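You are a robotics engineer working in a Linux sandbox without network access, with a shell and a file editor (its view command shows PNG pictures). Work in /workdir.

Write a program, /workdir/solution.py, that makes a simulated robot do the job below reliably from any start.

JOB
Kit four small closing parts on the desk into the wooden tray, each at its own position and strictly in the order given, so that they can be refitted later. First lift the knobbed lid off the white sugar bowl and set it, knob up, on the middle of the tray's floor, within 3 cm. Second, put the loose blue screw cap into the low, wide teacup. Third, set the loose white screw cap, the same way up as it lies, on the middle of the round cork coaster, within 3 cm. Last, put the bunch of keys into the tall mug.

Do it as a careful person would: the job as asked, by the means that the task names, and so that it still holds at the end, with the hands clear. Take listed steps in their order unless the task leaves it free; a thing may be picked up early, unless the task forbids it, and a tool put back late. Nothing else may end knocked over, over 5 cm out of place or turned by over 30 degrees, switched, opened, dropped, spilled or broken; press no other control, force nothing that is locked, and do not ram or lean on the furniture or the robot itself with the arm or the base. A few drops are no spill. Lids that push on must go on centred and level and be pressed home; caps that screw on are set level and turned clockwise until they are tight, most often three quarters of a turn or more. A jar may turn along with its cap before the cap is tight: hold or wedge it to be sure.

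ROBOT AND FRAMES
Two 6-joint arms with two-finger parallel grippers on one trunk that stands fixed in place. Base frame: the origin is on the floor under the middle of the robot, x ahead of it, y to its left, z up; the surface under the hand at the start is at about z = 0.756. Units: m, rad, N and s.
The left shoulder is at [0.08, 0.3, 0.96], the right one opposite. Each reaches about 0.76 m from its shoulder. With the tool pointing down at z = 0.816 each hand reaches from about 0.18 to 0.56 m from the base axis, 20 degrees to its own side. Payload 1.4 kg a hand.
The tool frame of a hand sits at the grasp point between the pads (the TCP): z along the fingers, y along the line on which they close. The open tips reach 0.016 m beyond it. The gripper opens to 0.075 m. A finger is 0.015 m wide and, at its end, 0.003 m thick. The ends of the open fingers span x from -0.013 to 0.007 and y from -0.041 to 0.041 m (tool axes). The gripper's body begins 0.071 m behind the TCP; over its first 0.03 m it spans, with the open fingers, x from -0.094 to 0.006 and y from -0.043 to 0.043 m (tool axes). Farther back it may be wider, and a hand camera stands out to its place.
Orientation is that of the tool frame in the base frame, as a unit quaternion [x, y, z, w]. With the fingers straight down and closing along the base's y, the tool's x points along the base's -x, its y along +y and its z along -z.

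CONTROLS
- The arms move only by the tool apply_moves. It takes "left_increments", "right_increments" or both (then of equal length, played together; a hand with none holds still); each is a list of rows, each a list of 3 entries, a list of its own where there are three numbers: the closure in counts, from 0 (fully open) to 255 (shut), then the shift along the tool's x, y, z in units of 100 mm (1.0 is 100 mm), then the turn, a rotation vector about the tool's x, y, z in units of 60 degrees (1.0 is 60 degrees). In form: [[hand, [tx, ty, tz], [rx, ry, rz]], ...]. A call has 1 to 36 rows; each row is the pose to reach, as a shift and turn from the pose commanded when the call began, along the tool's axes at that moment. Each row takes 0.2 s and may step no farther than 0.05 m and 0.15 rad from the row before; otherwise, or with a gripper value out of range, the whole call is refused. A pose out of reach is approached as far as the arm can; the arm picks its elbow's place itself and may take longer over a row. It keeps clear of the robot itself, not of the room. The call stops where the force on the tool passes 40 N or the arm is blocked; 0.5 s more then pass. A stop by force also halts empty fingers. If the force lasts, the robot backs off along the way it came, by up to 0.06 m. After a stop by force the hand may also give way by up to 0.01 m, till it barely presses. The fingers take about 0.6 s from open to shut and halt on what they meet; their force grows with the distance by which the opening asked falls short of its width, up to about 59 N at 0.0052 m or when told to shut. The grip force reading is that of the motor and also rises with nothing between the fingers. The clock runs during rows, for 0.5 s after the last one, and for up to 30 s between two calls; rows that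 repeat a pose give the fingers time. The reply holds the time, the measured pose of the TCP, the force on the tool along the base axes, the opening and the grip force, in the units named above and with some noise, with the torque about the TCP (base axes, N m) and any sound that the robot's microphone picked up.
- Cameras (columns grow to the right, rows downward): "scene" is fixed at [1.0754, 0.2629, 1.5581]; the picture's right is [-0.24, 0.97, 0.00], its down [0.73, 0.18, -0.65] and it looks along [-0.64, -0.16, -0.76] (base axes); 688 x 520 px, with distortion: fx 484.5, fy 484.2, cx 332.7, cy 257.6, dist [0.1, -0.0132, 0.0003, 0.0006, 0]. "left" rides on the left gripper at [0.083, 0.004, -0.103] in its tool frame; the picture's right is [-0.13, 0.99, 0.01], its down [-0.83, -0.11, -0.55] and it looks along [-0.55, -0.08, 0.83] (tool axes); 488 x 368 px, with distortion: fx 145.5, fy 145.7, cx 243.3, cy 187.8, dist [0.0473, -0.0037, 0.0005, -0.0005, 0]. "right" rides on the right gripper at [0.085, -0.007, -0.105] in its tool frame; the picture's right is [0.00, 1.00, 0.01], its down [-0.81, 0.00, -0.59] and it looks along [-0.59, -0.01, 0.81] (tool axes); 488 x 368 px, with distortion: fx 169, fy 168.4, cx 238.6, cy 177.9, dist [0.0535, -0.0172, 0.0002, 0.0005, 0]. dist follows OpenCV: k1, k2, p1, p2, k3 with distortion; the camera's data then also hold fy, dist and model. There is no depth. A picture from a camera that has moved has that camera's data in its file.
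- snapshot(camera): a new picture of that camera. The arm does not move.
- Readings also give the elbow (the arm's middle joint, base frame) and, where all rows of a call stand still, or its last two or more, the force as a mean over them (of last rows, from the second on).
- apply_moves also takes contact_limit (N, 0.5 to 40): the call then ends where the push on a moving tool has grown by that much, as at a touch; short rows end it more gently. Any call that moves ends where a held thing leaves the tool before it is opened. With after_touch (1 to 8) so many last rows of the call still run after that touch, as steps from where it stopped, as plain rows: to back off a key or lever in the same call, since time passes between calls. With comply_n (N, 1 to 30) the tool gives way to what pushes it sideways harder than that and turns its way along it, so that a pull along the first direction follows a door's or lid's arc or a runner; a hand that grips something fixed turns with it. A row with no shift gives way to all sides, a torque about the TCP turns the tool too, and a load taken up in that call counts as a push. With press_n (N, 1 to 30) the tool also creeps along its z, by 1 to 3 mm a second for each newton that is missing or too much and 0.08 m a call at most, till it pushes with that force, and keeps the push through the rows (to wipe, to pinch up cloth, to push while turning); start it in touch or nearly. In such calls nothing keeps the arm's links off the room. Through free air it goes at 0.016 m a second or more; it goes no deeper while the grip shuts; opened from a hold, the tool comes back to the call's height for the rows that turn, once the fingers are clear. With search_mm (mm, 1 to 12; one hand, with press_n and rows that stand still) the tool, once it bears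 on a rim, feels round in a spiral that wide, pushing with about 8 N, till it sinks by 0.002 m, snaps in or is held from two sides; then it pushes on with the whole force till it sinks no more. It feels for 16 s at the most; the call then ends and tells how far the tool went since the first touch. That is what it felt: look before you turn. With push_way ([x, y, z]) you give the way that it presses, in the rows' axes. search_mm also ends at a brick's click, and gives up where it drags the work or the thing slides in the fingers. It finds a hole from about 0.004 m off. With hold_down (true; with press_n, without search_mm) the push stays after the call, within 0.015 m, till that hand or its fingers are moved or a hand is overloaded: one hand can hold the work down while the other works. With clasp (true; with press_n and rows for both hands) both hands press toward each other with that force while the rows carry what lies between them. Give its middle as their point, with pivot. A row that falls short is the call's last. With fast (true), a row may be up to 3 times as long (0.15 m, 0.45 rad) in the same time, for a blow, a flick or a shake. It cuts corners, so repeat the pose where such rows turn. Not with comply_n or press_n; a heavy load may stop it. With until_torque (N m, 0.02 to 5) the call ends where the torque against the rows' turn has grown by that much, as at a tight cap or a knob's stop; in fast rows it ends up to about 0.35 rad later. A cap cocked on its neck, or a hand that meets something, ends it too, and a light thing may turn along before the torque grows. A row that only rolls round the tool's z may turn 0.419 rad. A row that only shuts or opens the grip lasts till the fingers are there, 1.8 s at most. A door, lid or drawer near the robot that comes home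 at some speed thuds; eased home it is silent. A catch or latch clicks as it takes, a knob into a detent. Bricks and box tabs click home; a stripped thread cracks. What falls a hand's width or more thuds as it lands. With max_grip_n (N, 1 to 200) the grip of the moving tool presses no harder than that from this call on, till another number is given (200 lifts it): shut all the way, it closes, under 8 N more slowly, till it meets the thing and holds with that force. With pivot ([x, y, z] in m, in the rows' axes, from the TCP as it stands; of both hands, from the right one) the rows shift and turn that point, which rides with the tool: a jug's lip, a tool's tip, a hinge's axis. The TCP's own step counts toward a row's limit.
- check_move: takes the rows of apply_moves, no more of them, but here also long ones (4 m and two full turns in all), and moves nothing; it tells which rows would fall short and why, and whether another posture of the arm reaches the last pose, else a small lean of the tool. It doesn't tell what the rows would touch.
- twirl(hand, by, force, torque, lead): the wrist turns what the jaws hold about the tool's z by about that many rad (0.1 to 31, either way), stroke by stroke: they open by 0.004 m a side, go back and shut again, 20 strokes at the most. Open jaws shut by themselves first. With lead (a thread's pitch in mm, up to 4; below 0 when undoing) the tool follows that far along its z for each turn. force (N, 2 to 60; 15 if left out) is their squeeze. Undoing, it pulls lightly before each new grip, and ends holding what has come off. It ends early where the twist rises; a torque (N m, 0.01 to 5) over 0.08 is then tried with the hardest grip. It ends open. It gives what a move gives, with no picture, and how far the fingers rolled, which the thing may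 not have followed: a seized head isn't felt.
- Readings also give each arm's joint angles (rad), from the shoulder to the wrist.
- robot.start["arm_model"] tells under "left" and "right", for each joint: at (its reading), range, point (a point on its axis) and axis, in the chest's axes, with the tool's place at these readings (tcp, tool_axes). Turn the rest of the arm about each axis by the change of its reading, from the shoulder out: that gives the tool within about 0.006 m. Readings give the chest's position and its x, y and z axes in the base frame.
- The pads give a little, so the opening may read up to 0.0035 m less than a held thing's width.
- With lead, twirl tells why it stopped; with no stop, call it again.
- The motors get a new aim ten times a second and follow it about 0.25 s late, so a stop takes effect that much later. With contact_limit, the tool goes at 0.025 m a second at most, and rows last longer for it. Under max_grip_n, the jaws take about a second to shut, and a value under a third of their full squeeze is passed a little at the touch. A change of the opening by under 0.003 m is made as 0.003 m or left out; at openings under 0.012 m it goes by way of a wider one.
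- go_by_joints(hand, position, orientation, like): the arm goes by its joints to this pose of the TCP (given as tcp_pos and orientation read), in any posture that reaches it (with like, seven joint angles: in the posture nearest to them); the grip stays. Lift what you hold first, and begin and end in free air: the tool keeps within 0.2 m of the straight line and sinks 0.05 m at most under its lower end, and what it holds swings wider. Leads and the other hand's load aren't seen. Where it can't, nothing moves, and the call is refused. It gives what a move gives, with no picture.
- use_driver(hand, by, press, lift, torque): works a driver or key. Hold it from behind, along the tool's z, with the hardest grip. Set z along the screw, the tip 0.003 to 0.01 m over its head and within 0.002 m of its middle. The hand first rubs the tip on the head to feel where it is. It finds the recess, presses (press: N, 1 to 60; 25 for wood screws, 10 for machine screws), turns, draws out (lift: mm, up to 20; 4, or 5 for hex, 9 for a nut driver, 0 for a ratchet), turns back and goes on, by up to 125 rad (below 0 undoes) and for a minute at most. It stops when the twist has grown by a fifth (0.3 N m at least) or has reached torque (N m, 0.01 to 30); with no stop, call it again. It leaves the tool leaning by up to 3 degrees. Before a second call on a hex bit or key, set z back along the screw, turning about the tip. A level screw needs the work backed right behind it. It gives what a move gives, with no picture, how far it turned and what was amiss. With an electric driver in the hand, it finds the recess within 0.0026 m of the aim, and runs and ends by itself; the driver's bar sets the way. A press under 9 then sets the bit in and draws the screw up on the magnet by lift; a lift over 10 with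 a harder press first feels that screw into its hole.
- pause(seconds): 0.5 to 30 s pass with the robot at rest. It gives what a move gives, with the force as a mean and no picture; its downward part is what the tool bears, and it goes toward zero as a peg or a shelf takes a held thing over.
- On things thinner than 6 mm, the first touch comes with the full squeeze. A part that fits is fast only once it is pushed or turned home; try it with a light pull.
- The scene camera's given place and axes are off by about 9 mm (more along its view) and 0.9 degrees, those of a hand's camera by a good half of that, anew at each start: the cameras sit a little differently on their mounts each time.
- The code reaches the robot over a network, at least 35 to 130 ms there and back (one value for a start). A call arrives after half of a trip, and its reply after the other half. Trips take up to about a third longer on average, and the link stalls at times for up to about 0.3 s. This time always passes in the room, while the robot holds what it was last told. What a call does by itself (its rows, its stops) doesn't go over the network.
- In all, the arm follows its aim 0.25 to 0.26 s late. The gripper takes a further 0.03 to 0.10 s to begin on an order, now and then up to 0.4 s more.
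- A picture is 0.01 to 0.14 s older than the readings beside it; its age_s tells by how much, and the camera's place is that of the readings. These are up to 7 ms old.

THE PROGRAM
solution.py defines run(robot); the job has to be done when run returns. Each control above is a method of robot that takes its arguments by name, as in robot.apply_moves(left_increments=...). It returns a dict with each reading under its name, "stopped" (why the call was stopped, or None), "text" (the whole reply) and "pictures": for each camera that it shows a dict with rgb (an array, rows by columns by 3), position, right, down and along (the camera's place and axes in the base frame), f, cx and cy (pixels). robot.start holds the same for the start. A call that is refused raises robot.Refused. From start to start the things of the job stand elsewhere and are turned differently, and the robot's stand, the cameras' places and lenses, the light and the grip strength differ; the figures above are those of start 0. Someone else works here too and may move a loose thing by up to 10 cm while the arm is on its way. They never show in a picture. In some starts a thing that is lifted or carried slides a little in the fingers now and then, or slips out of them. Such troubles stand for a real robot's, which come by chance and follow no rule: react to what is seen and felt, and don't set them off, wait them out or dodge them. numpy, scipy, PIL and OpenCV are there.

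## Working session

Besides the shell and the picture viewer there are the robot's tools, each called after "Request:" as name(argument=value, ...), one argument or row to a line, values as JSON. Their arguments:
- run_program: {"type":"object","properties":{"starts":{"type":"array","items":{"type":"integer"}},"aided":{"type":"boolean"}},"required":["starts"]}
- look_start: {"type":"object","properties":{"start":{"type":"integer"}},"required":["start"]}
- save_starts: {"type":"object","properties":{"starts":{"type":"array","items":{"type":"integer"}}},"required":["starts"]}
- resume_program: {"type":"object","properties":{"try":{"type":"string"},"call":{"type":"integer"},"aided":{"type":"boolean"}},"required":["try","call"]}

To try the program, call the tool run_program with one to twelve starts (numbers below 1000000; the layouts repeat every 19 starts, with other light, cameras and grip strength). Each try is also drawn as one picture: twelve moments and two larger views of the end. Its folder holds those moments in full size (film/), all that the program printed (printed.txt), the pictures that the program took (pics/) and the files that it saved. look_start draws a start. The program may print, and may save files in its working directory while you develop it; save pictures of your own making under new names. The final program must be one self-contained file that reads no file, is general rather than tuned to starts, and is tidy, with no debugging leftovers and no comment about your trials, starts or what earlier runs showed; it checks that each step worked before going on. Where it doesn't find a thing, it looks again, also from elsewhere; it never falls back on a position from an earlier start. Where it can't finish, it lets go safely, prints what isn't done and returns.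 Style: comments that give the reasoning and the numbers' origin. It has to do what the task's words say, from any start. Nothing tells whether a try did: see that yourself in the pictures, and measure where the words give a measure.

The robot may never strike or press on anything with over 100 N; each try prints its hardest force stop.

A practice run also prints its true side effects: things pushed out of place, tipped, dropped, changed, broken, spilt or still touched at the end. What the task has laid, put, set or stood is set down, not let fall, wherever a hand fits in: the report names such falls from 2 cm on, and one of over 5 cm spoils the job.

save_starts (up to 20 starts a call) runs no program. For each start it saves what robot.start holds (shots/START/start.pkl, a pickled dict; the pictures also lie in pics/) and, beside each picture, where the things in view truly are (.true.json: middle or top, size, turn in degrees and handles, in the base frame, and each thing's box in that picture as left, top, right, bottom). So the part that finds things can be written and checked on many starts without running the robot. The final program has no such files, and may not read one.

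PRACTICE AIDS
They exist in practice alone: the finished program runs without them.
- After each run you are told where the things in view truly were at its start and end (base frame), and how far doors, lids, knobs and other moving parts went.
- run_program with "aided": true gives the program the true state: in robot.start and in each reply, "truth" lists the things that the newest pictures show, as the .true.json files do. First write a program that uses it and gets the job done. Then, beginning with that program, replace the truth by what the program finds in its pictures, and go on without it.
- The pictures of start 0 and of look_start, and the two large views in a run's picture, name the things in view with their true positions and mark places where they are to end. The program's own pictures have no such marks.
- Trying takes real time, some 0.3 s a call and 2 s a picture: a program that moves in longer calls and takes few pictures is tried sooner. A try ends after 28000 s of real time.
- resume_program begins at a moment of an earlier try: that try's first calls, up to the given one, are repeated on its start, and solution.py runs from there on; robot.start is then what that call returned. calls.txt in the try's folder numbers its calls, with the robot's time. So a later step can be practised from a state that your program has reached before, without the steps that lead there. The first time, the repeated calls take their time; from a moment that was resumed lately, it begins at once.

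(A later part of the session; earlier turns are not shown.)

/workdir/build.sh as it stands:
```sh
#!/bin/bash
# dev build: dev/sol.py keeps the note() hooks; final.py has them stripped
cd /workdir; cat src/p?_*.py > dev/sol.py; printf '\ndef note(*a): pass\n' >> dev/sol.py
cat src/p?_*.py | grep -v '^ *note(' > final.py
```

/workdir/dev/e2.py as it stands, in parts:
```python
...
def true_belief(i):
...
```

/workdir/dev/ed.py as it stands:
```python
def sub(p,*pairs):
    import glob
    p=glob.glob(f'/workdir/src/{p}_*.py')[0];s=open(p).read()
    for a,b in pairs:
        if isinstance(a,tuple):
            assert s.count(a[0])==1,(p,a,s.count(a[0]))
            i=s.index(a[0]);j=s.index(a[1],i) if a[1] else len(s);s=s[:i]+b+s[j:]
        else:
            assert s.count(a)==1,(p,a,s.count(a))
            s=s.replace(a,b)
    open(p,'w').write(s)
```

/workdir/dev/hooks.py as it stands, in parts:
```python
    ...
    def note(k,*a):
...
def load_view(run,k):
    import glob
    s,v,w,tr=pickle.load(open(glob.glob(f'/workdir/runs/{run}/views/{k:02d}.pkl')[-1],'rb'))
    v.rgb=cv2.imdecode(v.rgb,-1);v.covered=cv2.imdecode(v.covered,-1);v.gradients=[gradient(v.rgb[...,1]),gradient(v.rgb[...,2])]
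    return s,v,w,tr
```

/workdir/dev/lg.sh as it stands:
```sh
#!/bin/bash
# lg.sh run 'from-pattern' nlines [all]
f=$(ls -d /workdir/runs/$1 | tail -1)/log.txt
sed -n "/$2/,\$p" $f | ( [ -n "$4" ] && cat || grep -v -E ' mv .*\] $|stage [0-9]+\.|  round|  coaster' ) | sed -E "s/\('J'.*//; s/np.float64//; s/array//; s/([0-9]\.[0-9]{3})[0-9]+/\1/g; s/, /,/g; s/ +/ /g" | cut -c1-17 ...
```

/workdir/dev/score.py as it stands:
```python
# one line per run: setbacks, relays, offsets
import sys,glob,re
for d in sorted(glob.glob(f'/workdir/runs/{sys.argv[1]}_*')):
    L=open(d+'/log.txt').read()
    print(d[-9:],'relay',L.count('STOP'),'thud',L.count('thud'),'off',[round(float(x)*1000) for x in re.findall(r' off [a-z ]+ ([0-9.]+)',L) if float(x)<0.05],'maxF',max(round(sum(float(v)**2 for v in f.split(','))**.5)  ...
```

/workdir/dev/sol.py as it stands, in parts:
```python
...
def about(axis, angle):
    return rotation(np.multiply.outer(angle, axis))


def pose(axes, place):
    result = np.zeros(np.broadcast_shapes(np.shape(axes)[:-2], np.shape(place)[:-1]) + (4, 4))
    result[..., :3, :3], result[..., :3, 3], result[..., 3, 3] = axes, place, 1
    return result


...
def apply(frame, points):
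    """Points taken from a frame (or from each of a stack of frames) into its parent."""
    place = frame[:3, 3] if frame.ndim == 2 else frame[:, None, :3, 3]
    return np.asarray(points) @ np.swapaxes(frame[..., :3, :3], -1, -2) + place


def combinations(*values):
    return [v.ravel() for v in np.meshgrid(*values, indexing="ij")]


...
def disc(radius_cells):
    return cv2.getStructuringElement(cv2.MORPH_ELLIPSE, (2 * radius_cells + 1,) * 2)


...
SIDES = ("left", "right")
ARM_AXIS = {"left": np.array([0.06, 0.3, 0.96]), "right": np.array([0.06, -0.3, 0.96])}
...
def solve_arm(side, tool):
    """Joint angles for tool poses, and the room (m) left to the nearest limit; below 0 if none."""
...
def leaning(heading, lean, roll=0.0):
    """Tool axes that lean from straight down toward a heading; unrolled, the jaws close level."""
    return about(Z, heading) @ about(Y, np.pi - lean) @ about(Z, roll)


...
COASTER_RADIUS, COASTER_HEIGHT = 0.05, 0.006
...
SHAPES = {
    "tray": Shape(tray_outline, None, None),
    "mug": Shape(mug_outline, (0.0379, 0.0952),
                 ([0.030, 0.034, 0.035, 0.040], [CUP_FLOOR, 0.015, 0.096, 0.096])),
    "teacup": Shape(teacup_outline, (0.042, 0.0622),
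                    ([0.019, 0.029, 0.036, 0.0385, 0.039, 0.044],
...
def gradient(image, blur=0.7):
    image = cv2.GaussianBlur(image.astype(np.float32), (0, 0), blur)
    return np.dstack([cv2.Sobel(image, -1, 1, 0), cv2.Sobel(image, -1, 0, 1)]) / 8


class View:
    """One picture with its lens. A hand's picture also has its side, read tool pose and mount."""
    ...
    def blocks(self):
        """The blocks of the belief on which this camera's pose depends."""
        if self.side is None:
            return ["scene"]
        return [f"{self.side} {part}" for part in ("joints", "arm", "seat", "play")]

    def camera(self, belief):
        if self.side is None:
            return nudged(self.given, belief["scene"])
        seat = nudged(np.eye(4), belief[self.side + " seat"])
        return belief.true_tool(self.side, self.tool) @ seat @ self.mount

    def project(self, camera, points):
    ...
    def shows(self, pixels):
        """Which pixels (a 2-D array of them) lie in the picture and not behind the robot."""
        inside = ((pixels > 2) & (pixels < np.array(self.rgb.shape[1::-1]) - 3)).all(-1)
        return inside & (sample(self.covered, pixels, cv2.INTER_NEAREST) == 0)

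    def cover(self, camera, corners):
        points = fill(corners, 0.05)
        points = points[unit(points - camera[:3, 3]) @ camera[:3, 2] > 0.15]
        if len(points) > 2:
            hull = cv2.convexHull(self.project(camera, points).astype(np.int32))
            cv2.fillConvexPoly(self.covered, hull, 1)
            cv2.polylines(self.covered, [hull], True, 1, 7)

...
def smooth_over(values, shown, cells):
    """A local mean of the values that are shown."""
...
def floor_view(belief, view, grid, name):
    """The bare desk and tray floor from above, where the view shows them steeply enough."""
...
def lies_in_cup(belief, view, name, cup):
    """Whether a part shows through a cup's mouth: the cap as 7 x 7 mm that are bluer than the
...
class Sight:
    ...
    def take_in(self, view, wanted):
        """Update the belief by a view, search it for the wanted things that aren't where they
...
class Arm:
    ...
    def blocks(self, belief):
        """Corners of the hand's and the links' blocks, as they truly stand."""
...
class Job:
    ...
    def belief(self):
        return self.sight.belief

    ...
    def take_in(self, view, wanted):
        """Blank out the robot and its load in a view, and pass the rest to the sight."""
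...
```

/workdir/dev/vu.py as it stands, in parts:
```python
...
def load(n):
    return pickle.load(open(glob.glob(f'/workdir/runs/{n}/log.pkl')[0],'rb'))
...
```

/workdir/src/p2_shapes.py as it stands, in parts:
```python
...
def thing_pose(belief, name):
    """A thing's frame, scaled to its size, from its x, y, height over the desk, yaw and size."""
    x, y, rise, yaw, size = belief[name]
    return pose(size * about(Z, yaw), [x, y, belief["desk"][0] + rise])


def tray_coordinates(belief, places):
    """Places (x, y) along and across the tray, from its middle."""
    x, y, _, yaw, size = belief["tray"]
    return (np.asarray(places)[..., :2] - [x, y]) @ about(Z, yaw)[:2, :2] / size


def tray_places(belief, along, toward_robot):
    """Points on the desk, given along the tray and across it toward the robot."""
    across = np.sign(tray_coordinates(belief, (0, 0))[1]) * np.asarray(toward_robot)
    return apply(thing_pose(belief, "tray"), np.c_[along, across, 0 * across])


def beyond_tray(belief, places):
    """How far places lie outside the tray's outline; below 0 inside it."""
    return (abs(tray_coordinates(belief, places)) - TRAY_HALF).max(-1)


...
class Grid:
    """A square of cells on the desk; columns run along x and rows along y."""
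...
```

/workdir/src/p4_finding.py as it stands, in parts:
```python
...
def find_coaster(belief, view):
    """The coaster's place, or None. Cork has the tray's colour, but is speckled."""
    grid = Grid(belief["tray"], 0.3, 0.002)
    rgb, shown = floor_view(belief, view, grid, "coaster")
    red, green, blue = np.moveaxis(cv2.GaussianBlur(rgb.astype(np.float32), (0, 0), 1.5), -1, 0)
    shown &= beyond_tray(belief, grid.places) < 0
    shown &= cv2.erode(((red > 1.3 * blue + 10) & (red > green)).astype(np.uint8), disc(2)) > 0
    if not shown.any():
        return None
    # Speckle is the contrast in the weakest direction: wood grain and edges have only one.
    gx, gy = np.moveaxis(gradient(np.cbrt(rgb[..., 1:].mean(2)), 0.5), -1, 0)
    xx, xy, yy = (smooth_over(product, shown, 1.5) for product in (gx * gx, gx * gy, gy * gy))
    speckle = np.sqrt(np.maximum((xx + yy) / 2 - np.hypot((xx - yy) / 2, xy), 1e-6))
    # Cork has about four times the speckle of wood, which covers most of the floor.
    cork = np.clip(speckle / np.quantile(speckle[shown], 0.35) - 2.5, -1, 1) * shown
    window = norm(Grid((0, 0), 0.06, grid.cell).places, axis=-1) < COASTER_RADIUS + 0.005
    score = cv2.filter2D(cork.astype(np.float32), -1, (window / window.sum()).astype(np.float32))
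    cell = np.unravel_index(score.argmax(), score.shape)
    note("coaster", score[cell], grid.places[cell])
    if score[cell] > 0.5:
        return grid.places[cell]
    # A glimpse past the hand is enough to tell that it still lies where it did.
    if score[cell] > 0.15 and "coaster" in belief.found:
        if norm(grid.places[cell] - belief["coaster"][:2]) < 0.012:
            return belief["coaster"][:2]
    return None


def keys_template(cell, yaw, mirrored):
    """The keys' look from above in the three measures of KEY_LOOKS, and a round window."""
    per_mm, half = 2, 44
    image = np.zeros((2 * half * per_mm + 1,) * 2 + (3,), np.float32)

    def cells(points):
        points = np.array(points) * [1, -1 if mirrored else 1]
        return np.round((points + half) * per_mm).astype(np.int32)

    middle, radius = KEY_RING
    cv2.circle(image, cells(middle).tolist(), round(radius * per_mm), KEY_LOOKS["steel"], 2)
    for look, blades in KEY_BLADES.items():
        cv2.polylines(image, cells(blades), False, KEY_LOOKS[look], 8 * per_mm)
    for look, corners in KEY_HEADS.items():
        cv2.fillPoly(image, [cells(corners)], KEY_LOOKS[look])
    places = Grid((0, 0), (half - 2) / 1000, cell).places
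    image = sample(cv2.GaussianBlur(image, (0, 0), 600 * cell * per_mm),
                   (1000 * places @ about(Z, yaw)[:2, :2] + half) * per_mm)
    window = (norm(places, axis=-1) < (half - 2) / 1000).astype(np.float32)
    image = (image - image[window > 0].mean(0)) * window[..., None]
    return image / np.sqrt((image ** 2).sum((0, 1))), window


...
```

Request:
run_program(
  starts=[88,122,123,124,125,126,127,128],
)

```text
start 88: the program ran to its end; ended at 345 s after 237 calls; force stops 0; side effects: none; picture: runs/030_start88/film.png
truly, at the start (base frame, m): sugar bowl lid middle [0.517, 0.297, 0.845], turned -49.0 degrees; wooden tray middle [0.627, 0.062, 0.8], turned -130.0 degrees; bottle cap middle [0.37, 0.09, 0.776], turned 143.0 degrees; teacup middle [0.513, -0.025, 0.809], turned 140.0 degrees; bottle cap middle [0.609, 0.373, 0.776], turned 136.0 degrees; coaster middle [0.662, 0.215, 0.781], turned 140.0 degrees; bunch of keys middle [0.398, 0.165, 0.772], turned 3.0 degrees; mug middle [0.75, 0.129, 0.825], turned 140.0 degrees; crumpled tissue middle [0.458, -0.366, 0.78]; used glass middle [0.542, -0.275, 0.819], turned -168.0 degrees; crumpled tissue middle [0.468, -0.167, 0.782]; crumpled tissue middle [0.282, -0.407, 0.78]; leftover water bottle middle [0.606, -0.373, 0.875], turned -116.0 degrees; bottle cap middle [0.606, -0.373, 0.978], turned -116.0 degrees; crumpled tissue middle [0.323, -0.592, 0.78]; empty drink can middle [0.72, -0.402, 0.825], turned -165.0 degrees
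truly, at the end (base frame, m): sugar bowl lid middle [0.633, 0.061, 0.796], turned -61.0 degrees; wooden tray middle [0.627, 0.062, 0.8], turned -130.0 degrees; bottle cap middle [0.523, -0.031, 0.792], turned 117.0 degrees; teacup middle [0.513, -0.025, 0.809], turned 141.0 degrees; bottle cap middle [0.656, 0.212, 0.791], turned 167.0 degrees; coaster middle [0.662, 0.215, 0.781], turned 140.0 degrees; mug middle [0.75, 0.129, 0.825], turned 140.0 degrees; crumpled tissue middle [0.282, -0.407, 0.78]; crumpled tissue middle [0.458, -0.366, 0.78]; sugar bowl middle [0.516, 0.298, 0.801], turned 160.0 degrees; crumpled tissue middle [0.468, -0.167, 0.782]; bottle cap middle [0.606, -0.373, 0.978], turned -116.0 degrees; used glass middle [0.542, -0.275, 0.819], turned -168.0 degrees; leftover water bottle middle [0.606, -0.373, 0.875], turned -116.0 degrees; crumpled tissue middle [0.323, -0.592, 0.78]; desk right drawer middle [0.106, -0.414, 0.666], slid to 0.0 (shut 0.0, open 0.35)
truly, parts that move: desk right drawer slides from 0 (shut) to 350 (open) mm: 0 at the start, 0 to 0 on the way, 0 at the end; desk left drawer slides from 0 (shut) to 350 (open) mm: 0 at the start, 0 to 0 on the way, 0 at the end; kettle lid turns from 0 (shut) to 82 (open) degrees: -0 at the start, -0 to -0 on the way, -0 at the end
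Setback: the coaster can't be found.
All four parts are kitted.

start 122: the program ran to its end; ended at 239 s after 172 calls; force stops 0; side effects: none; picture: runs/030_start122/film.png
truly, at the start (base frame, m): sugar bowl lid middle [0.526, 0.143, 0.829], turned 36.0 degrees; wooden tray middle [0.594, -0.097, 0.784], turned -142.0 degrees; bottle cap middle [0.335, -0.012, 0.76], turned 123.0 degrees; teacup middle [0.464, -0.158, 0.793], turned 128.0 degrees; bottle cap middle [0.623, 0.219, 0.76], turned 132.0 degrees; coaster middle [0.661, 0.045, 0.765], turned 128.0 degrees; bunch of keys middle [0.447, 0.082, 0.757], turned -176.0 degrees; mug middle [0.729, -0.057, 0.81], turned 128.0 degrees; crumpled tissue middle [0.39, -0.287, 0.766]; used glass middle [0.442, -0.401, 0.803], turned 87.0 degrees; crumpled tissue middle [0.337, -0.479, 0.764]; sugar bowl middle [0.526, 0.143, 0.786], turned 114.0 degrees; leftover water bottle middle [0.467, -0.532, 0.86], turned -131.0 degrees; bottle cap middle [0.467, -0.532, 0.963], turned -131.0 degrees; empty water bottle middle [0.387, -0.613, 0.86], turned -146.0 degrees; crumpled tissue middle [0.157, -0.482, 0.765]
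truly, at the end (base frame, m): sugar bowl lid middle [0.593, -0.097, 0.78], turned 68.0 degrees; wooden tray middle [0.594, -0.097, 0.784], turned -142.0 degrees; bottle cap middle [0.472, -0.169, 0.776], turned 93.0 degrees; teacup middle [0.464, -0.158, 0.793], turned 128.0 degrees; bottle cap middle [0.658, 0.039, 0.775], turned 147.0 degrees; coaster middle [0.661, 0.045, 0.765], turned 128.0 degrees; bunch of keys middle [0.746, -0.068, 0.801], turned -42.0 degrees; mug middle [0.729, -0.057, 0.81], turned 128.0 degrees; crumpled tissue middle [0.39, -0.287, 0.766]; used glass middle [0.442, -0.401, 0.803], turned 87.0 degrees; bottle cap middle [0.467, -0.532, 0.963], turned -131.0 degrees; crumpled tissue middle [0.337, -0.479, 0.764]; crumpled tissue middle [0.157, -0.482, 0.765]; leftover water bottle middle [0.467, -0.532, 0.86], turned -131.0 degrees; sugar bowl middle [0.523, 0.141, 0.786], turned 114.0 degrees; empty water bottle middle [0.387, -0.613, 0.86], turned -146.0 degrees
truly, parts that move: desk left drawer slides from 0 (shut) to 350 (open) mm: 0 at the start, 0 to 0 on the way, 0 at the end
All four parts are kitted.

start 123: the program ran to its end; ended at 250 s after 177 calls; force stops 0; side effects: none; picture: runs/030_start123/film.png
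truly, at the start (base frame, m): sugar bowl lid middle [0.507, 0.164, 0.833], turned 178.0 degrees; wooden tray middle [0.57, -0.068, 0.788], turned -142.0 degrees; bottle cap middle [0.328, 0.014, 0.764], turned 127.0 degrees; teacup middle [0.44, -0.13, 0.797], turned 128.0 degrees; bottle cap middle [0.6, 0.253, 0.764], turned 126.0 degrees; coaster middle [0.636, 0.073, 0.769], turned 128.0 degrees; bunch of keys middle [0.423, 0.111, 0.761], turned 90.0 degrees; mug middle [0.704, -0.029, 0.814], turned 128.0 degrees; crumpled tissue middle [0.367, -0.259, 0.77]; used glass middle [0.425, -0.393, 0.807], turned 134.0 degrees; sugar bowl middle [0.507, 0.164, 0.79], turned 125.0 degrees; leftover water bottle middle [0.463, -0.493, 0.864], turned -137.0 degrees; crumpled tissue middle [0.314, -0.452, 0.768]; bottle cap middle [0.463, -0.493, 0.967], turned -137.0 degrees; empty drink can middle [0.557, -0.555, 0.819], turned -134.0 degrees; crumpled tissue middle [0.134, -0.455, 0.768]
truly, at the end (base frame, m): sugar bowl lid middle [0.569, -0.068, 0.784], turned 160.0 degrees; wooden tray middle [0.57, -0.068, 0.788], turned -142.0 degrees; bottle cap middle [0.448, -0.14, 0.78], turned 102.0 degrees; teacup middle [0.44, -0.13, 0.797], turned 128.0 degrees; bottle cap middle [0.635, 0.071, 0.779], turned 130.0 degrees; coaster middle [0.637, 0.073, 0.769], turned 128.0 degrees; bunch of keys middle [0.719, -0.045, 0.806], turned -44.0 degrees; mug middle [0.704, -0.029, 0.814], turned 128.0 degrees; crumpled tissue middle [0.367, -0.259, 0.77]; bottle cap middle [0.463, -0.493, 0.967], turned -137.0 degrees; used glass middle [0.425, -0.393, 0.807], turned 134.0 degrees; crumpled tissue middle [0.314, -0.452, 0.768]; leftover water bottle middle [0.463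, -0.493, 0.864], turned -137.0 degrees; crumpled tissue middle [0.134, -0.455, 0.768]; sugar bowl middle [0.505, 0.165, 0.79], turned 126.0 degrees; empty drink can middle [0.557, -0.555, 0.819], turned -134.0 degrees
All four parts are kitted.

start 124: the program ran to its end; ended at 221 s after 160 calls; force stops 0; side effects: none; picture: runs/030_start124/film.png
truly, at the start (base frame, m): sugar bowl lid middle [0.388, 0.005, 0.828], turned 71.0 degrees; wooden tray middle [0.607, 0.109, 0.783], turned -43.0 degrees; bottle cap middle [0.572, -0.147, 0.759], turned -133.0 degrees; teacup middle [0.688, -0.009, 0.792], turned -133.0 degrees; bottle cap middle [0.285, 0.092, 0.759], turned -134.0 degrees; coaster middle [0.456, 0.152, 0.764], turned -133.0 degrees; bunch of keys middle [0.455, -0.083, 0.755], turned -7.0 degrees; mug middle [0.546, 0.235, 0.809], turned -133.0 degrees; teaspoon middle [0.35, 0.327, 0.759], turned -156.0 degrees; blue cleaning cloth middle [0.288, 0.449, 0.763], its own corners [[0.29, 0.546, 0.755], [0.281, 0.542, 0.761], [0.262, 0.546, 0.762], [0.292, 0.544, 0.77]], 29% lying open; sugar bowl middle [0.388, 0.005, 0.785], turned -152.0 degrees; kettle lid middle [0.498, 0.589, 0.967], turned to -0.0 degrees (shut 0.0, open 82.0); kettle middle [0.478, 0.608, 0.866], turned 137.0 degrees; kettle base middle [0.501, 0.587, 0.764], turned 137.0 degrees; sponge middle [0.197, 0.538, 0.768]; desk left drawer middle [0.173, 0.374, 0.65], slid to 0.0 (shut 0.0, open 0.35)
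truly, at the end (base frame, m): sugar bowl lid middle [0.608, 0.11, 0.779], turned 113.0 degrees; wooden tray middle [0.607, 0.109, 0.783], turned -43.0 degrees; bottle cap middle [0.701, 0.003, 0.775], turned -111.0 degrees; teacup middle [0.688, -0.009, 0.792], turned -132.0 degrees; bottle cap middle [0.451, 0.154, 0.774], turned -132.0 degrees; coaster middle [0.456, 0.152, 0.764], turned -133.0 degrees; bunch of keys middle [0.56, 0.251, 0.8], turned 61.0 degrees; mug middle [0.546, 0.235, 0.809], turned -133.0 degrees; teaspoon middle [0.35, 0.327, 0.759], turned -156.0 degrees; blue cleaning cloth middle [0.288, 0.449, 0.763], its own corners [[0.29, 0.546, 0.755], [0.281, 0.542, 0.761], [0.262, 0.546, 0.762], [0.292, 0.544, 0.77]], 29% lying open; sponge middle [0.197, 0.538, 0.768]; kettle lid middle [0.498, 0.589, 0.967], turned to -0.0 degrees (shut 0.0, open 82.0); desk left drawer middle [0.173, 0.374, 0.65], slid to 0.0 (shut 0.0, open 0.35); sugar bowl middle [0.387, 0.005, 0.785], turned -154.0 degrees; kettle middle [0.478, 0.608, 0.866], turned 137.0 degrees; kettle base middle [0.501, 0.587, 0.764], turned 137.0 degrees
truly, parts that move: kettle lid turns from 0 (shut) to 82 (open) degrees: -0 at the start, -0 to -0 on the way, -0 at the end; desk left drawer slides from 0 (shut) to 350 (open) mm: 0 at the start, 0 to 0 on the way, 0 at the end; spray bottle trigger turns from 0 (shut) to 20 (open) degrees: -0 at the start, -0 to -0 on the way, -0 at the end
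All four parts are kitted.

start 125: the program ran to its end; ended at 226 s after 160 calls; force stops 0; side effects: none; picture: runs/030_start125/film.png
truly, at the start (base frame, m): sugar bowl lid middle [0.362, -0.054, 0.841], turned 4.0 degrees; wooden tray middle [0.599, 0.034, 0.796], turned -48.0 degrees; bottle cap middle [0.524, -0.22, 0.772], turned -141.0 degrees; teacup middle [0.669, -0.092, 0.805], turned -138.0 degrees; bottle cap middle [0.291, 0.044, 0.772], turned -133.0 degrees; coaster middle [0.454, 0.092, 0.777], turned -138.0 degrees; bunch of keys middle [0.454, -0.163, 0.768], turned -136.0 degrees; mug middle [0.552, 0.166, 0.821], turned -138.0 degrees; teaspoon middle [0.404, 0.331, 0.772], turned -131.0 degrees; blue cleaning cloth middle [0.316, 0.404, 0.776], its own corners [[0.328, 0.501, 0.768], [0.319, 0.497, 0.774], [0.3, 0.503, 0.775], [0.33, 0.498, 0.783]], 29% lying open; sugar bowl middle [0.362, -0.054, 0.797], turned -156.0 degrees; kettle middle [0.521, 0.544, 0.879], turned 132.0 degrees; kettle lid middle [0.539, 0.523, 0.98], turned to -0.0 degrees (shut 0.0, open 82.0); kettle base middle [0.542, 0.52, 0.776], turned 132.0 degrees; sponge middle [0.224, 0.52, 0.781]; desk left drawer middle [0.195, 0.341, 0.663], slid to 0.0 (shut 0.0, open 0.35)
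truly, at the end (base frame, m): sugar bowl lid middle [0.6, 0.035, 0.792], turned 50.0 degrees; wooden tray middle [0.599, 0.034, 0.796], turned -48.0 degrees; bottle cap middle [0.676, -0.081, 0.788], turned -144.0 degrees; teacup middle [0.669, -0.091, 0.805], turned -135.0 degrees; bottle cap middle [0.454, 0.093, 0.787], turned -129.0 degrees; coaster middle [0.454, 0.092, 0.777], turned -138.0 degrees; bunch of keys middle [0.562, 0.186, 0.807], turned 8.0 degrees; mug middle [0.552, 0.166, 0.821], turned -138.0 degrees; blue cleaning cloth middle [0.316, 0.404, 0.776], its own corners [[0.328, 0.501, 0.768], [0.319, 0.497, 0.774], [0.3, 0.503, 0.775], [0.33, 0.498, 0.783]], 29% lying open; teaspoon middle [0.404, 0.331, 0.772], turned -131.0 degrees; sponge middle [0.224, 0.52, 0.781]; kettle lid middle [0.539, 0.523, 0.98], turned to -0.0 degrees (shut 0.0, open 82.0); sugar bowl middle [0.362, -0.052, 0.797], turned -155.0 degrees; desk left drawer middle [0.195, 0.341, 0.663], slid to 0.0 (shut 0.0, open 0.35); kettle middle [0.521, 0.544, 0.879], turned 132.0 degrees; spray bottle trigger middle [0.091, 0.65, 0.99], turned to -0.0 degrees (shut 0.0, open 20.0)
truly, parts that move: kettle lid turns from 0 (shut) to 82 (open) degrees: -0 at the start, -0 to -0 on the way, -0 at the end; desk left drawer slides from 0 (shut) to 350 (open) mm: 0 at the start, 0 to 0 on the way, 0 at the end; spray bottle trigger turns from 0 (shut) to 20 (open) degrees: -0 at the start, -0 to -0 on the way, -0 at the end
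All four parts are kitted.

start 126: the program ran to its end; ended at 221 s after 162 calls; force stops 0; side effects: none; picture: runs/030_start126/film.png
truly, at the start (base frame, m): sugar bowl lid middle [0.517, 0.297, 0.845], turned -49.0 degrees; wooden tray middle [0.627, 0.062, 0.8], turned -130.0 degrees; bottle cap middle [0.37, 0.09, 0.776], turned 143.0 degrees; teacup middle [0.513, -0.025, 0.809], turned 140.0 degrees; bottle cap middle [0.609, 0.373, 0.776], turned 136.0 degrees; coaster middle [0.662, 0.215, 0.781], turned 140.0 degrees; bunch of keys middle [0.398, 0.165, 0.772], turned 3.0 degrees; mug middle [0.75, 0.129, 0.825], turned 140.0 degrees; crumpled tissue middle [0.458, -0.366, 0.78]; used glass middle [0.542, -0.275, 0.819], turned -168.0 degrees; crumpled tissue middle [0.468, -0.167, 0.782]; crumpled tissue middle [0.282, -0.407, 0.78]; leftover water bottle middle [0.606, -0.373, 0.875], turned -116.0 degrees; empty water bottle middle [0.654, -0.533, 0.875], turned 19.0 degrees; sugar bowl middle [0.517, 0.297, 0.801], turned 160.0 degrees
truly, at the end (base frame, m): sugar bowl lid middle [0.63, 0.06, 0.796], turned -72.0 degrees; wooden tray middle [0.627, 0.062, 0.8], turned -130.0 degrees; bottle cap middle [0.524, -0.033, 0.792], turned 115.0 degrees; teacup middle [0.513, -0.025, 0.809], turned 140.0 degrees; bottle cap middle [0.663, 0.212, 0.791], turned 175.0 degrees; coaster middle [0.662, 0.215, 0.781], turned 140.0 degrees; bunch of keys middle [0.762, 0.124, 0.808], turned -23.0 degrees; mug middle [0.75, 0.129, 0.825], turned 140.0 degrees; crumpled tissue middle [0.282, -0.407, 0.78]; crumpled tissue middle [0.458, -0.366, 0.78]; sugar bowl middle [0.516, 0.297, 0.801], turned 159.0 degrees; crumpled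 tissue middle [0.468, -0.167, 0.782]; used glass middle [0.542, -0.275, 0.819], turned -168.0 degrees; leftover water bottle middle [0.606, -0.373, 0.875], turned -116.0 degrees; crumpled tissue middle [0.323, -0.592, 0.78]
truly, parts that move: kettle lid turns from 0 (shut) to 82 (open) degrees: -0 at the start, -0 to -0 on the way, -0 at the end
All four parts are kitted.

start 127: the program ran to its end; ended at 258 s after 192 calls; force stops 0; side effects: none; picture: runs/030_start127/film.png
truly, at the start (base frame, m): sugar bowl lid middle [0.522, 0.194, 0.845], turned 159.0 degrees; wooden tray middle [0.609, -0.037, 0.8], turned -137.0 degrees; bottle cap middle [0.357, 0.013, 0.776], turned 138.0 degrees; teacup middle [0.484, -0.109, 0.809], turned 133.0 degrees; bottle cap middle [0.627, 0.275, 0.776], turned 138.0 degrees; coaster middle [0.663, 0.11, 0.781], turned 133.0 degrees; bunch of keys middle [0.443, 0.133, 0.773], turned 156.0 degrees; mug middle [0.739, 0.014, 0.826], turned 133.0 degrees; crumpled tissue middle [0.421, -0.243, 0.782]; used glass middle [0.48, -0.355, 0.819], turned -175.0 degrees; crumpled tissue middle [0.385, -0.439, 0.78]; sugar bowl middle [0.522, 0.194, 0.802], turned 132.0 degrees; leftover water bottle middle [0.523, -0.476, 0.876], turned -125.0 degrees; empty water bottle middle [0.479, -0.596, 0.876], turned 150.0 degrees; empty drink can middle [0.651, -0.511, 0.824], turned 177.0 degrees
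truly, at the end (base frame, m): sugar bowl lid middle [0.607, -0.036, 0.796], turned 154.0 degrees; wooden tray middle [0.609, -0.037, 0.8], turned -137.0 degrees; bottle cap middle [0.494, -0.118, 0.792], turned 82.0 degrees; teacup middle [0.485, -0.109, 0.809], turned 132.0 degrees; bottle cap middle [0.661, 0.105, 0.791], turned 105.0 degrees; coaster middle [0.663, 0.11, 0.781], turned 133.0 degrees; bunch of keys middle [0.747, 0.005, 0.815], turned -49.0 degrees; mug middle [0.739, 0.014, 0.826], turned 133.0 degrees; crumpled tissue middle [0.421, -0.243, 0.782]; crumpled tissue middle [0.205, -0.457, 0.781]; used glass middle [0.48, -0.355, 0.819], turned -175.0 degrees; crumpled tissue middle [0.385, -0.439, 0.78]; bottle cap middle [0.523, -0.476, 0.979], turned -125.0 degrees; leftover water bottle middle [0.523, -0.476, 0.876], turned -125.0 degrees; sugar bowl middle [0.521, 0.196, 0.802], turned 134.0 degrees; empty water bottle middle [0.479, -0.596, 0.876], turned 150.0 degrees
truly, parts that move: desk left drawer slides from 0 (shut) to 350 (open) mm: 0 at the start, 0 to 0 on the way, 0 at the end; kettle lid turns from 0 (shut) to 82 (open) degrees: -0 at the start, -0 to -0 on the way, -0 at the end
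All four parts are kitted.

start 128: the program ran to its end; ended at 255 s after 182 calls; force stops 0; side effects: none; picture: runs/030_start128/film.png
truly, at the start (base frame, m): sugar bowl lid middle [0.556, 0.151, 0.843], turned 123.0 degrees; wooden tray middle [0.616, -0.084, 0.798], turned -139.0 degrees; bottle cap middle [0.354, -0.006, 0.774], turned 135.0 degrees; teacup middle [0.489, -0.151, 0.807], turned 131.0 degrees; bottle cap middle [0.633, 0.222, 0.774], turned 125.0 degrees; coaster middle [0.676, 0.06, 0.779], turned 131.0 degrees; bunch of keys middle [0.434, 0.065, 0.77], turned 0.0 degrees; mug middle [0.748, -0.039, 0.823], turned 131.0 degrees; crumpled tissue middle [0.42, -0.283, 0.78]; used glass middle [0.473, -0.405, 0.817], turned 117.0 degrees; crumpled tissue middle [0.376, -0.477, 0.778]; sugar bowl middle [0.556, 0.151, 0.799], turned 125.0 degrees; leftover water bottle middle [0.513, -0.513, 0.873], turned -134.0 degrees; bottle cap middle [0.513, -0.513, 0.976], turned -134.0 degrees; empty water bottle middle [0.458, -0.633, 0.873], turned 30.0 degrees; empty drink can middle [0.647, -0.57, 0.829], turned -156.0 degrees
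truly, at the end (base frame, m): sugar bowl lid middle [0.615, -0.085, 0.794], turned 156.0 degrees; wooden tray middle [0.616, -0.084, 0.798], turned -139.0 degrees; bottle cap middle [0.501, -0.162, 0.79], turned 88.0 degrees; teacup middle [0.489, -0.151, 0.807], turned 131.0 degrees; bottle cap middle [0.663, 0.053, 0.789], turned 160.0 degrees; coaster middle [0.677, 0.06, 0.779], turned 131.0 degrees; mug middle [0.748, -0.039, 0.823], turned 131.0 degrees; crumpled tissue middle [0.42, -0.283, 0.78]; used glass middle [0.473, -0.405, 0.817], turned 117.0 degrees; crumpled tissue middle [0.196, -0.488, 0.778]; crumpled tissue middle [0.376, -0.477, 0.778]; bottle cap middle [0.513, -0.513, 0.976], turned -134.0 degrees; leftover water bottle middle [0.513, -0.513, 0.873], turned -134.0 degrees; sugar bowl middle [0.556, 0.151, 0.799], turned 125.0 degrees; empty water bottle middle [0.458, -0.633, 0.873], turned 30.0 degrees; crumpled tissue middle [0.204, -0.677, 0.778]
truly, parts that move: kettle lid turns from 0 (shut) to 82 (open) degrees: -0 at the start, -0 to -0 on the way, -0 at the end
All four parts are kitted.
```

```bash
cd /workdir; python3 dev/score.py 030; grep -A1 '  coaster' runs/030_start88/log.txt | grep -v '^--' | sed -E "s/desk.*//; s/np.float64//; s/array//; s/([0-9]\.[0-9]{3})[0-9]+/\1/g; s/ +/ /g; s/seen.*//" | paste - - | cut -c1-110; dev/lg.sh 030_start128 'RELEASE keys' 14
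```

```text
_start122 relay 0 thud 0 off [1, 7, 1, 6] maxF 16 rel [('l', '0.4'), ('b', '0.52'), ('w', '0.89'), ('k', '1.45')]  312 
_start123 relay 0 thud 0 off [1, 2, 1, 2] maxF 16 rel [('l', '0.15'), ('b', '0.48'), ('w', '0.21'), ('k', '0.47')]  322 
_start124 relay 0 thud 0 off [1, 8, 1, 8] maxF 17 rel [('l', '0.14'), ('b', '5.25'), ('w', '0.18'), ('k', '0.9')]  294 
_start125 relay 0 thud 0 off [1, 1, 1, 1] maxF 16 rel [('l', '0.13'), ('b', '2.92'), ('w', '0.1'), ('k', '0.84')]  302 
_start126 relay 0 thud 0 off [4, 2, 4, 2] maxF 15 rel [('l', '0.13'), ('b', '0.93'), ('w', '0.19'), ('k', '0.51')]  289 
_start127 relay 1 thud 0 off [1, 3, 1, 4] maxF 15 rel [('l', '0.47'), ('b', '0.86'), ('w', '0.3'), ('k', '0.89')]  343 
_start128 relay 0 thud 0 off [1, 14, 1, 12] maxF 16 rel [('l', '0.44'), ('b', '0.64'), ('w', '0.85'), ('k', '0.98')]  321 
0_start88 relay 0 thud 0 off [6, 1, 6, 1] maxF 16 rel [('l', '0.14'), ('b', '0.94'), ('w', '0.17'), ('k', '0.58')]  408 
 15 coaster 0.010 [ 0.607 -0.247]	 22 keys 0.0 [([ 0.081, -0.497]), (-0.209)]
 93 coaster 0.016 [ 0.571 -0.237]	 95 keys 0.0 [([ 0.073, -0.499]), (-0.209)]
 105 coaster 0.015 [ 0.559 -0.233]	 107 keys 0.0 [([ 0.073, -0.499]), (-0.209)]
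 190 coaster 0.015 [0.603 0.265]	 195 keys 0.0 [([ 0.079, -0.492]), (-0.209)]
 200 coaster 0.018 [0.595 0.253]	 200 VIEW 23 left miss {'coaster'} 
 204 coaster 0.039 [0.579 0.242]	 204 VIEW 24 left miss {'coaster'} 
 208 coaster 0.052 [0.615 0.246 ]	 208 VIEW 25 left miss {'coaster'} 
 212 coaster 0.494 [0.659 0.209]	 212 VIEW 26 left miss {'coaster'} 
 219 coaster 0.133 [0.657 0.203]	 219 VIEW 27 right miss {'coaster'} 
 224 coaster 0.015 [0.601 0.257]	 227 keys 0.0 [([ 0.079, -0.492]), (-0.209)]
 232 coaster 0.016 [ 0.365 -0.020]	 232 VIEW 29 left miss {'coaster'} 
 235 coaster 0.042 [0.607 0.235 ]	 235 VIEW 30 left miss {'coaster'} 
 239 coaster 0.012 [0.591 0.247]	 239 VIEW 31 left miss {'coaster'} 
 242 coaster 0.584 [0.659 0.209]	 242 VIEW 32 left miss 
 269 coaster 0.226 [0.663 0.209]	 269 VIEW 36 left miss 
 290 coaster 0.030 [0.631 0.217 ]	 292 keys 0.0 [([ 0.079, -0.492 ]), (-0.209)]
 297 coaster 0.019 [0.595 0.253]	 297 VIEW 38 left miss {'coaster'} 
 300 coaster 0.031 [0.579 0.240]	 300 VIEW 39 left miss {'coaster'} 
 304 coaster 0.047 [0.619 0.245]	 304 VIEW 40 left miss {'coaster'} 
 307 coaster 0.369 [0.659 0.209 ]	 307 VIEW 41 left miss 
 311 coaster 0.033 [0.643 0.209]	 313 keys 0.0 [([ 0.079, -0.492]), (-0.209)]
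 376 coaster 0.044 [0.643 0.209]	 376 VIEW 49 scene miss {'lid', 'coaster', 'white cap'} 
 391 coaster 0.039 [0.643 0.209]	 391 VIEW 53 scene miss {'lid', 'coaster', 'white cap'} 
 394 coaster 0.020 [ 0.369 -0.022]	 394 VIEW 54 left miss {'coaster'} 
 397 coaster 0.030 [0.579 0.243]	 397 VIEW 55 left miss {'coaster'} 
 402 coaster 0.054 [0.621 0.241]	 402 VIEW 56 left miss {'coaster'} 
 405 coaster 0.438 [0.659 0.209]	 405 VIEW 57 left miss 
 277 RELEASE keys (1.17,'lean 80 head 37 at [738.6,-43.4,892.1]',56.8)
 285 VIEW 32 scene miss seen bo li mu tr wh desk [766.5] {} 
 286 VIEW 33 right miss seen mu tr desk [766.7] {} 
 286 RELEASE keys (0.98,'lean 80 head 37 at [738.5,-43.6,892.3]',56.8)
 298 stage 0 [-0.5,-0.8,-1.2]
 298 DOWN keys lean 80 head 37 at [739.1,-42.8,893.5] desk [766.7]
 300 DOWN keys lean 80 head 37 at [739.0,-43.1,893.2] desk [766.7]
 307 VIEW 34 scene miss seen bo li mu te tr wh desk [766.7] {'mug': [754.7,-59.9,9.0]} 
 310 VIEW 35 right miss seen li mu te tr desk [766.8] {'mug': [754.6,-59.7,9.0]} 
 314 VIEW 36 scene miss seen bo co li mu te tr wh desk [766.8] 
 314 off lid 0.001
 315 VIEW 37 scene miss seen bo li mu te tr wh desk [766.8] {'teacup': [489.5,-166.0,8.7]} 
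 318 VIEW 38 right miss seen li mu te tr desk [766.9] {'teacup': [489.6,-165.9,8.7]} 
 321 VIEW 39 scene miss seen bo co li mu te tr wh desk [766.9] 
```

```bash
cd /workdir/dev; cat > e25.py <<'E'
from hooks import *
import sys
ims=[]
for run,k in eval(sys.argv[1]):
    s,v,w,tr=load_view(run,k);s.take_in(v,set(SHAPES)-{'keys','coaster'} if k==1 else set());belief=s.belief;view=v
    grid = Grid(belief["tray"], 0.3, 0.002)
    rgb, shown = floor_view(belief, view, grid, "coaster")
    red, green, blue = np.moveaxis(cv2.GaussianBlur(rgb.astype(np.float32), (0, 0), 1.5), -1, 0)
    shown &= beyond_tray(belief, grid.places) < 0
    shown &= cv2.erode(((red > 1.3 * blue + 10) & (red > green)).astype(np.uint8), disc(2)) > 0
    gx, gy = np.moveaxis(gradient(np.cbrt(rgb[..., 1:].mean(2)), 0.5), -1, 0)
    xx, xy, yy = (smooth_over(product, shown, 1.5) for product in (gx * gx, gx * gy, gy * gy))
    speckle = np.sqrt(np.maximum((xx + yy) / 2 - np.hypot((xx - yy) / 2, xy), 1e-6))
    r=speckle / np.quantile(speckle[shown], 0.35)*shown
    ims.append(np.vstack([rgb,np.dstack([np.clip(r*60,0,255).astype(np.uint8)]*3)]))
cv2.imwrite('/workdir/v/a.png',cv2.resize(np.hstack(ims)[...,::-1],None,fx=1.3,fy=1.3))
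E
python3 e25.py "[('029_start88',1),('030_start88',1),('030_start88',25),('030_start88',26)]"
```

```text
(no output)
```

View /workdir/v/a.png

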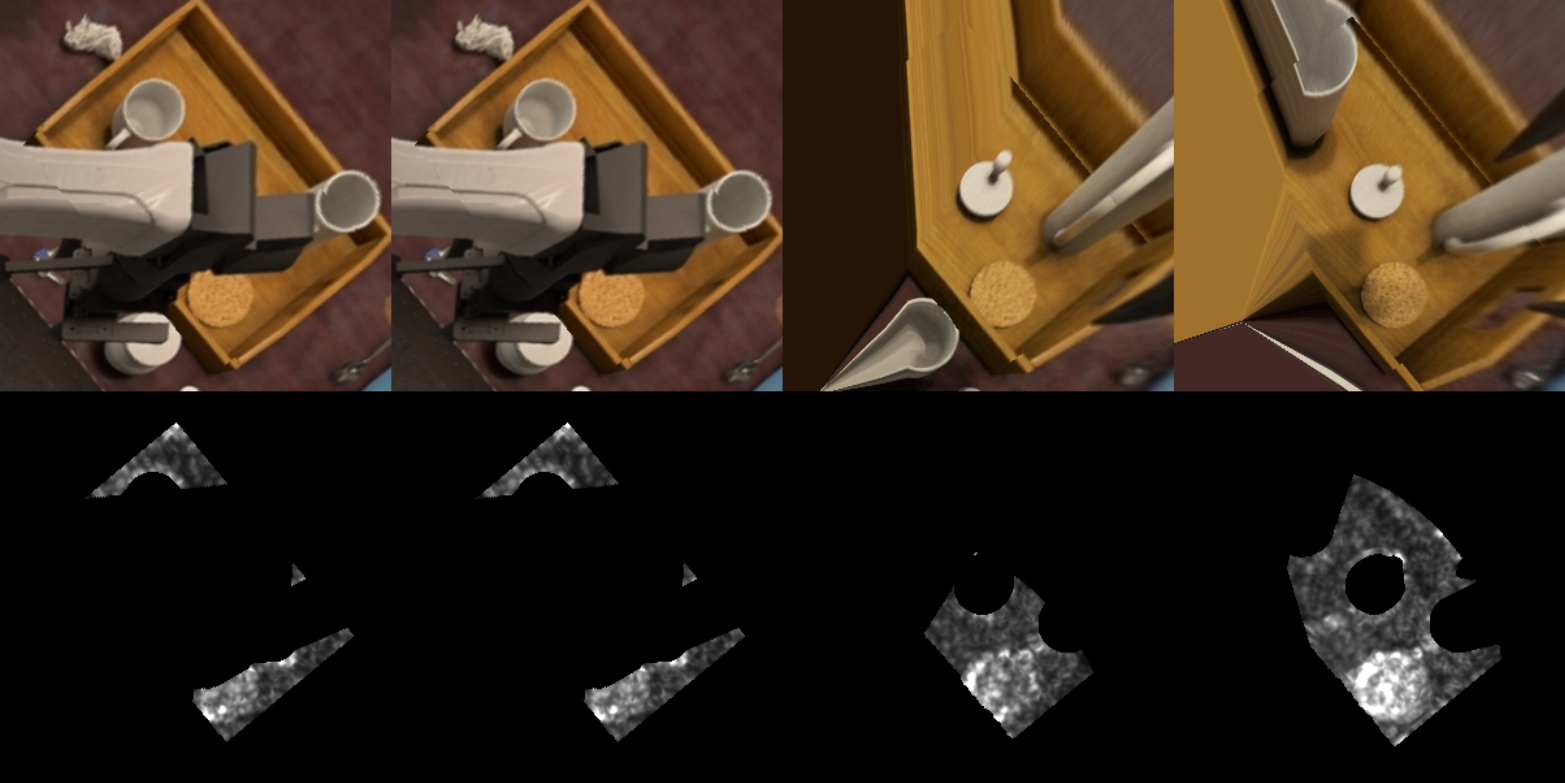

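```bash
cd /workdir/dev; cat > e26.py <<'E'
# share of the work area that parked arms hide from the scene camera, for several rest poses
import os,types
from e2 import *
R={}
for i in sorted(map(int,os.listdir('/workdir/shots'))):
    d=pickle.load(open(f'/workdir/shots/{i}/start.pkl','rb'));b,_=true_belief(i);job=Job(types.SimpleNamespace(start=d));v=View(d['pictures']['scene'])
    P=tray_places(b,*combinations(np.linspace(-.23,.23,20),np.linspace(-.12,.27,20)));px=v.project(v.given,P)[None]
    for key in [(0,.22,.06,15),(25,.22,.06,15),(45,.22,.06,15),(0,.16,.06,15),(30,.16,.06,15)]:
        v.covered[:]=0
        for s,sg in zip(SIDES,(1,-1)):
            h=np.radians(key[0])*sg;T=pose(leaning(h,np.radians(key[3])),ARM_AXIS[s]+about(Z,h)@[key[1],0,key[2]])
            if i==0: print(key,solve_arm(s,T))
            r=dict(d);r[s+'_orientation']=Rotation.from_matrix(T[:3,:3]).as_quat();r[s+'_tcp_pos']=T[:3,3];job.arms[s].reply=r
            for c in job.arms[s].blocks(b): v.cover(v.given,c)
        R.setdefault(key,[]).append((round(float(1-v.shows(px).mean()),2),i))
for k,x in R.items(): print(k,sum(a>.05 for a,_ in x),sorted(x)[-8:])
E
python3 e26.py
```

```text
(0, 0.22, 0.06, 15) (array([ 0. , -0.3,  1.9,  1.3, -0. ,  0. ]), np.float64(0.03600516711024674))
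(0, 0.22, 0.06, 15) (array([ 0. , -0.3,  1.9,  1.3, -0. ,  0. ]), np.float64(0.03600516711024674))
(25, 0.22, 0.06, 15) (array([ 0.4, -0.3,  1.9,  1.3,  0. ,  0. ]), np.float64(0.03600516711024674))
(25, 0.22, 0.06, 15) (array([-0.4, -0.3,  1.9,  1.3, -0. , -0. ]), np.float64(0.03600516711024674))
(45, 0.22, 0.06, 15) (array([ 0.8, -0.3,  1.9,  1.3, -0. ,  0. ]), np.float64(0.03600516711024674))
(45, 0.22, 0.06, 15) (array([-0.8, -0.3,  1.9,  1.3,  0. , -0. ]), np.float64(0.03600516711024674))
(0, 0.16, 0.06, 15) (array([ 0. , -0.5,  2. ,  1.3, -0. ,  0. ]), np.float64(0.023022632322501502))
(0, 0.16, 0.06, 15) (array([ 0. , -0.5,  2. ,  1.3, -0. ,  0. ]), np.float64(0.023022632322501502))
(30, 0.16, 0.06, 15) (array([ 0.5, -0.5,  2. ,  1.3,  0. ,  0. ]), np.float64(0.023022632322501502))
(30, 0.16, 0.06, 15) (array([-0.5, -0.5,  2. ,  1.3, -0. , -0. ]), np.float64(0.023022632322501502))
(0, 0.22, 0.06, 15) 11 [(0.06, 1017), (0.07, 21), (0.07, 923), (0.08, 10), (0.1, 79), (0.11, 933), (0.43, 69), (0.66, 88)]
(25, 0.22, 0.06, 15) 10 [(0.06, 1017), (0.07, 21), (0.07, 923), (0.08, 10), (0.1, 79), (0.11, 933), (0.27, 69), (0.55, 88)]
(45, 0.22, 0.06, 15) 10 [(0.06, 1017), (0.07, 21), (0.07, 69), (0.07, 923), (0.08, 10), (0.1, 79), (0.11, 933), (0.31, 88)]
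(0, 0.16, 0.06, 15) 10 [(0.06, 1017), (0.07, 21), (0.07, 923), (0.08, 10), (0.1, 79), (0.11, 933), (0.2, 69), (0.47, 88)]
(30, 0.16, 0.06, 15) 10 [(0.06, 1017), (0.07, 21), (0.07, 923), (0.08, 10), (0.1, 79), (0.11, 933), (0.12, 69), (0.34, 88)]
```

```bash
cd /workdir/dev; sed -n '/^def find_coaster/,/^def keys_template/p' ../src/p4_finding.py | tail -18; python3 - <<'E'
from ed import sub
sub('p4',(("    # Cork has about four times","def keys_template"),'''    speckle /= np.quantile(speckle[shown], 0.35)   # that of wood, which covers most of the floor
    window = norm(Grid((0, 0), 0.06, grid.cell).places, axis=-1) < COASTER_RADIUS + 0.005
    glimpse = None
    # Cork has four times as much in a sharp picture, and twice as much in a soft or grainy one.
    for level in (2.5, 2.0, 1.6):
        cork = np.clip(2.5 * (speckle / level - 1), -1, 1) * shown
        score = cv2.filter2D(cork.astype(float), -1, window / window.sum())
        place = grid.places[np.unravel_index(score.argmax(), score.shape)]
        note("coaster", score.max(), place, level)
        if score.max() > 0.5:
            return place
        # A glimpse past the hand is enough to tell that it still lies where it did.
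        if score.max() > 0.15 and "coaster" in belief.found:
            if norm(place - belief["coaster"][:2]) < 0.012:
                glimpse = belief["coaster"][:2]
    return glimpse


'''))
E
../build.sh
cat > e27.py <<'E'
# coaster: scores and errors on every view of some runs, against the final belief's place
import sys,glob,sol
from hooks import *
cv2.setNumThreads(1)
for run in sys.argv[1:]:
    n=len(glob.glob(f'/workdir/runs/{run}/views/*.pkl'));ref=load_view(run,n)[0].belief;c=tray_coordinates(ref,ref['coaster']);o=[];false=0
    for k in range(2,n+1):
        s,v,w,tr=load_view(run,k);s.take_in(v,set());b=s.belief;b.found.discard('coaster');N=[];sol.note=lambda *a:N.append(a)
        p=find_coaster(b,v)
        if p is not None: o.append(f"{(v.side or 's')[0]}{norm(tray_coordinates(b,p)-c)*1000:.0f}"+"'"*(len(N)-1))
        false=max([false]+[a[1] for a in N if norm(tray_coordinates(b,a[2])-c)>.04])
    print(run[9:],n,f'false {false:.2f}',*o,flush=True)
E
python3 e27.py 030_start88 029_start72 030_start122 030_start123 & python3 e27.py 030_start124 030_start125 030_start126 030_start127 030_start128; wait
```

```text
    xx, xy, yy = (smooth_over(product, shown, 1.5) for product in (gx * gx, gx * gy, gy * gy))
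    speckle = np.sqrt(np.maximum((xx + yy) / 2 - np.hypot((xx - yy) / 2, xy), 1e-6))
    # Cork has about four times the speckle of wood, which covers most of the floor.
    cork = np.clip(speckle / np.quantile(speckle[shown], 0.35) - 2.5, -1, 1) * shown
    window = norm(Grid((0, 0), 0.06, grid.cell).places, axis=-1) < COASTER_RADIUS + 0.005
    score = cv2.filter2D(cork.astype(np.float32), -1, (window / window.sum()).astype(np.float32))
    cell = np.unravel_index(score.argmax(), score.shape)
    note("coaster", score[cell], grid.places[cell])
    if score[cell] > 0.5:
        return grid.places[cell]
    # A glimpse past the hand is enough to tell that it still lies where it did.
    if score[cell] > 0.15 and "coaster" in belief.found:
        if norm(grid.places[cell] - belief["coaster"][:2]) < 0.012:
            return belief["coaster"][:2]
    return None


def keys_template(cell, yaw, mirrored):
124 34 false 0.28 l4 l3 l4 s2 s2 s1 s1 r1 r2 r1 s1 s0 s0 s0 s3 l8 s0 s0 s0 s0 l4 s0 s0 s0
88 57 false 0.28 l5' s5'' r2' l0' l0 l4' l0' s5'' l0'
125 33 false 0.16 l4 l3 l4 s1 s1 s1 r3' r1 r2 s1 s1 s1 s1 s1' l8' s1' s2' s2' s1' s1' s1' s1' s1'
72 41 false 0.15 l4' l1 l2 s2' l8'' s2' s1' l0 s2' s2' r5' s4' s0' s2' s2' l11'' l3 s4' s2' l0 s4'' s5'' s4'' s2' s4'' l3' s7'' s4'' s4''
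126 33 false 0.38 l7'' l1 l10'' s1 s1 s1 s2 s2 s2 s2 s2 s2 l0' s0 s0 s0 s0 s0 s0 s0
122 35 false 0.30 s2 s1 s0 s2 s0 s0 s0 s0 l3 l5'' s0 s2 s0 s0 s2 s2 s0 s0 s0 s2
127 37 false 0.20 l4' l1 l5' s1 s7 s0 s0 r2' r3'' s1 s2 s1 s1 s2 s3 s2 s0 s0 s0 s3 s3 s0 s0 s0 s0
123 36 false 0.28 l3'' l5' l5'' s1 s0 s2 s2 r3'' s1 s1 s1 s0 s0 s5 l5' s0 s0 s0 s2 s0 s0 s0 s0
128 39 false 0.24 r2' s1 s0 s3 s1 s1 s2 s2 s2 s2 l3'' l2 s1 s3 s2 s2 s0 s0 s0 s0 s0 s0 s0
```

```bash
cd /workdir/dev; python3 - <<'E'
from ed import sub
sub('p4',("    glimpse = None\n",""),("(2.5, 2.0, 1.6)","(2.5, 2.0, 1.7)"),("""                glimpse = belief["coaster"][:2]
    return glimpse
""","""                return belief["coaster"][:2]
    return None
"""))
E
../build.sh; cat > /tmp/x.py <<'E'
import sys;sys.path.insert(0,'/workdir/dev')
from hooks import *
ims=[]
for run,k in (('030_start128',35),('030_start88',48),('030_start88',47)):
    s,v,w,tr=load_view(run,k);s.take_in(v,set());b=s.belief;print(v.side,w,lies_in_cup(b,v,'keys','mug'))
    p=v.project(v.camera(b),apply(thing_pose(b,'mug'),.095*Z)).astype(int)
    ims.append(cv2.resize(cv2.copyMakeBorder(v.rgb,60,60,60,60,0)[p[1]:p[1]+120,p[0]:p[0]+120],None,fx=3,fy=3,interpolation=cv2.INTER_CUBIC))
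cv2.imwrite('/workdir/v/a.png',np.hstack(ims)[...,::-1])
E
python3 /tmp/x.py
```

```text
right {'mug'} True
None {'mug'} True
left {'mug'} False
```

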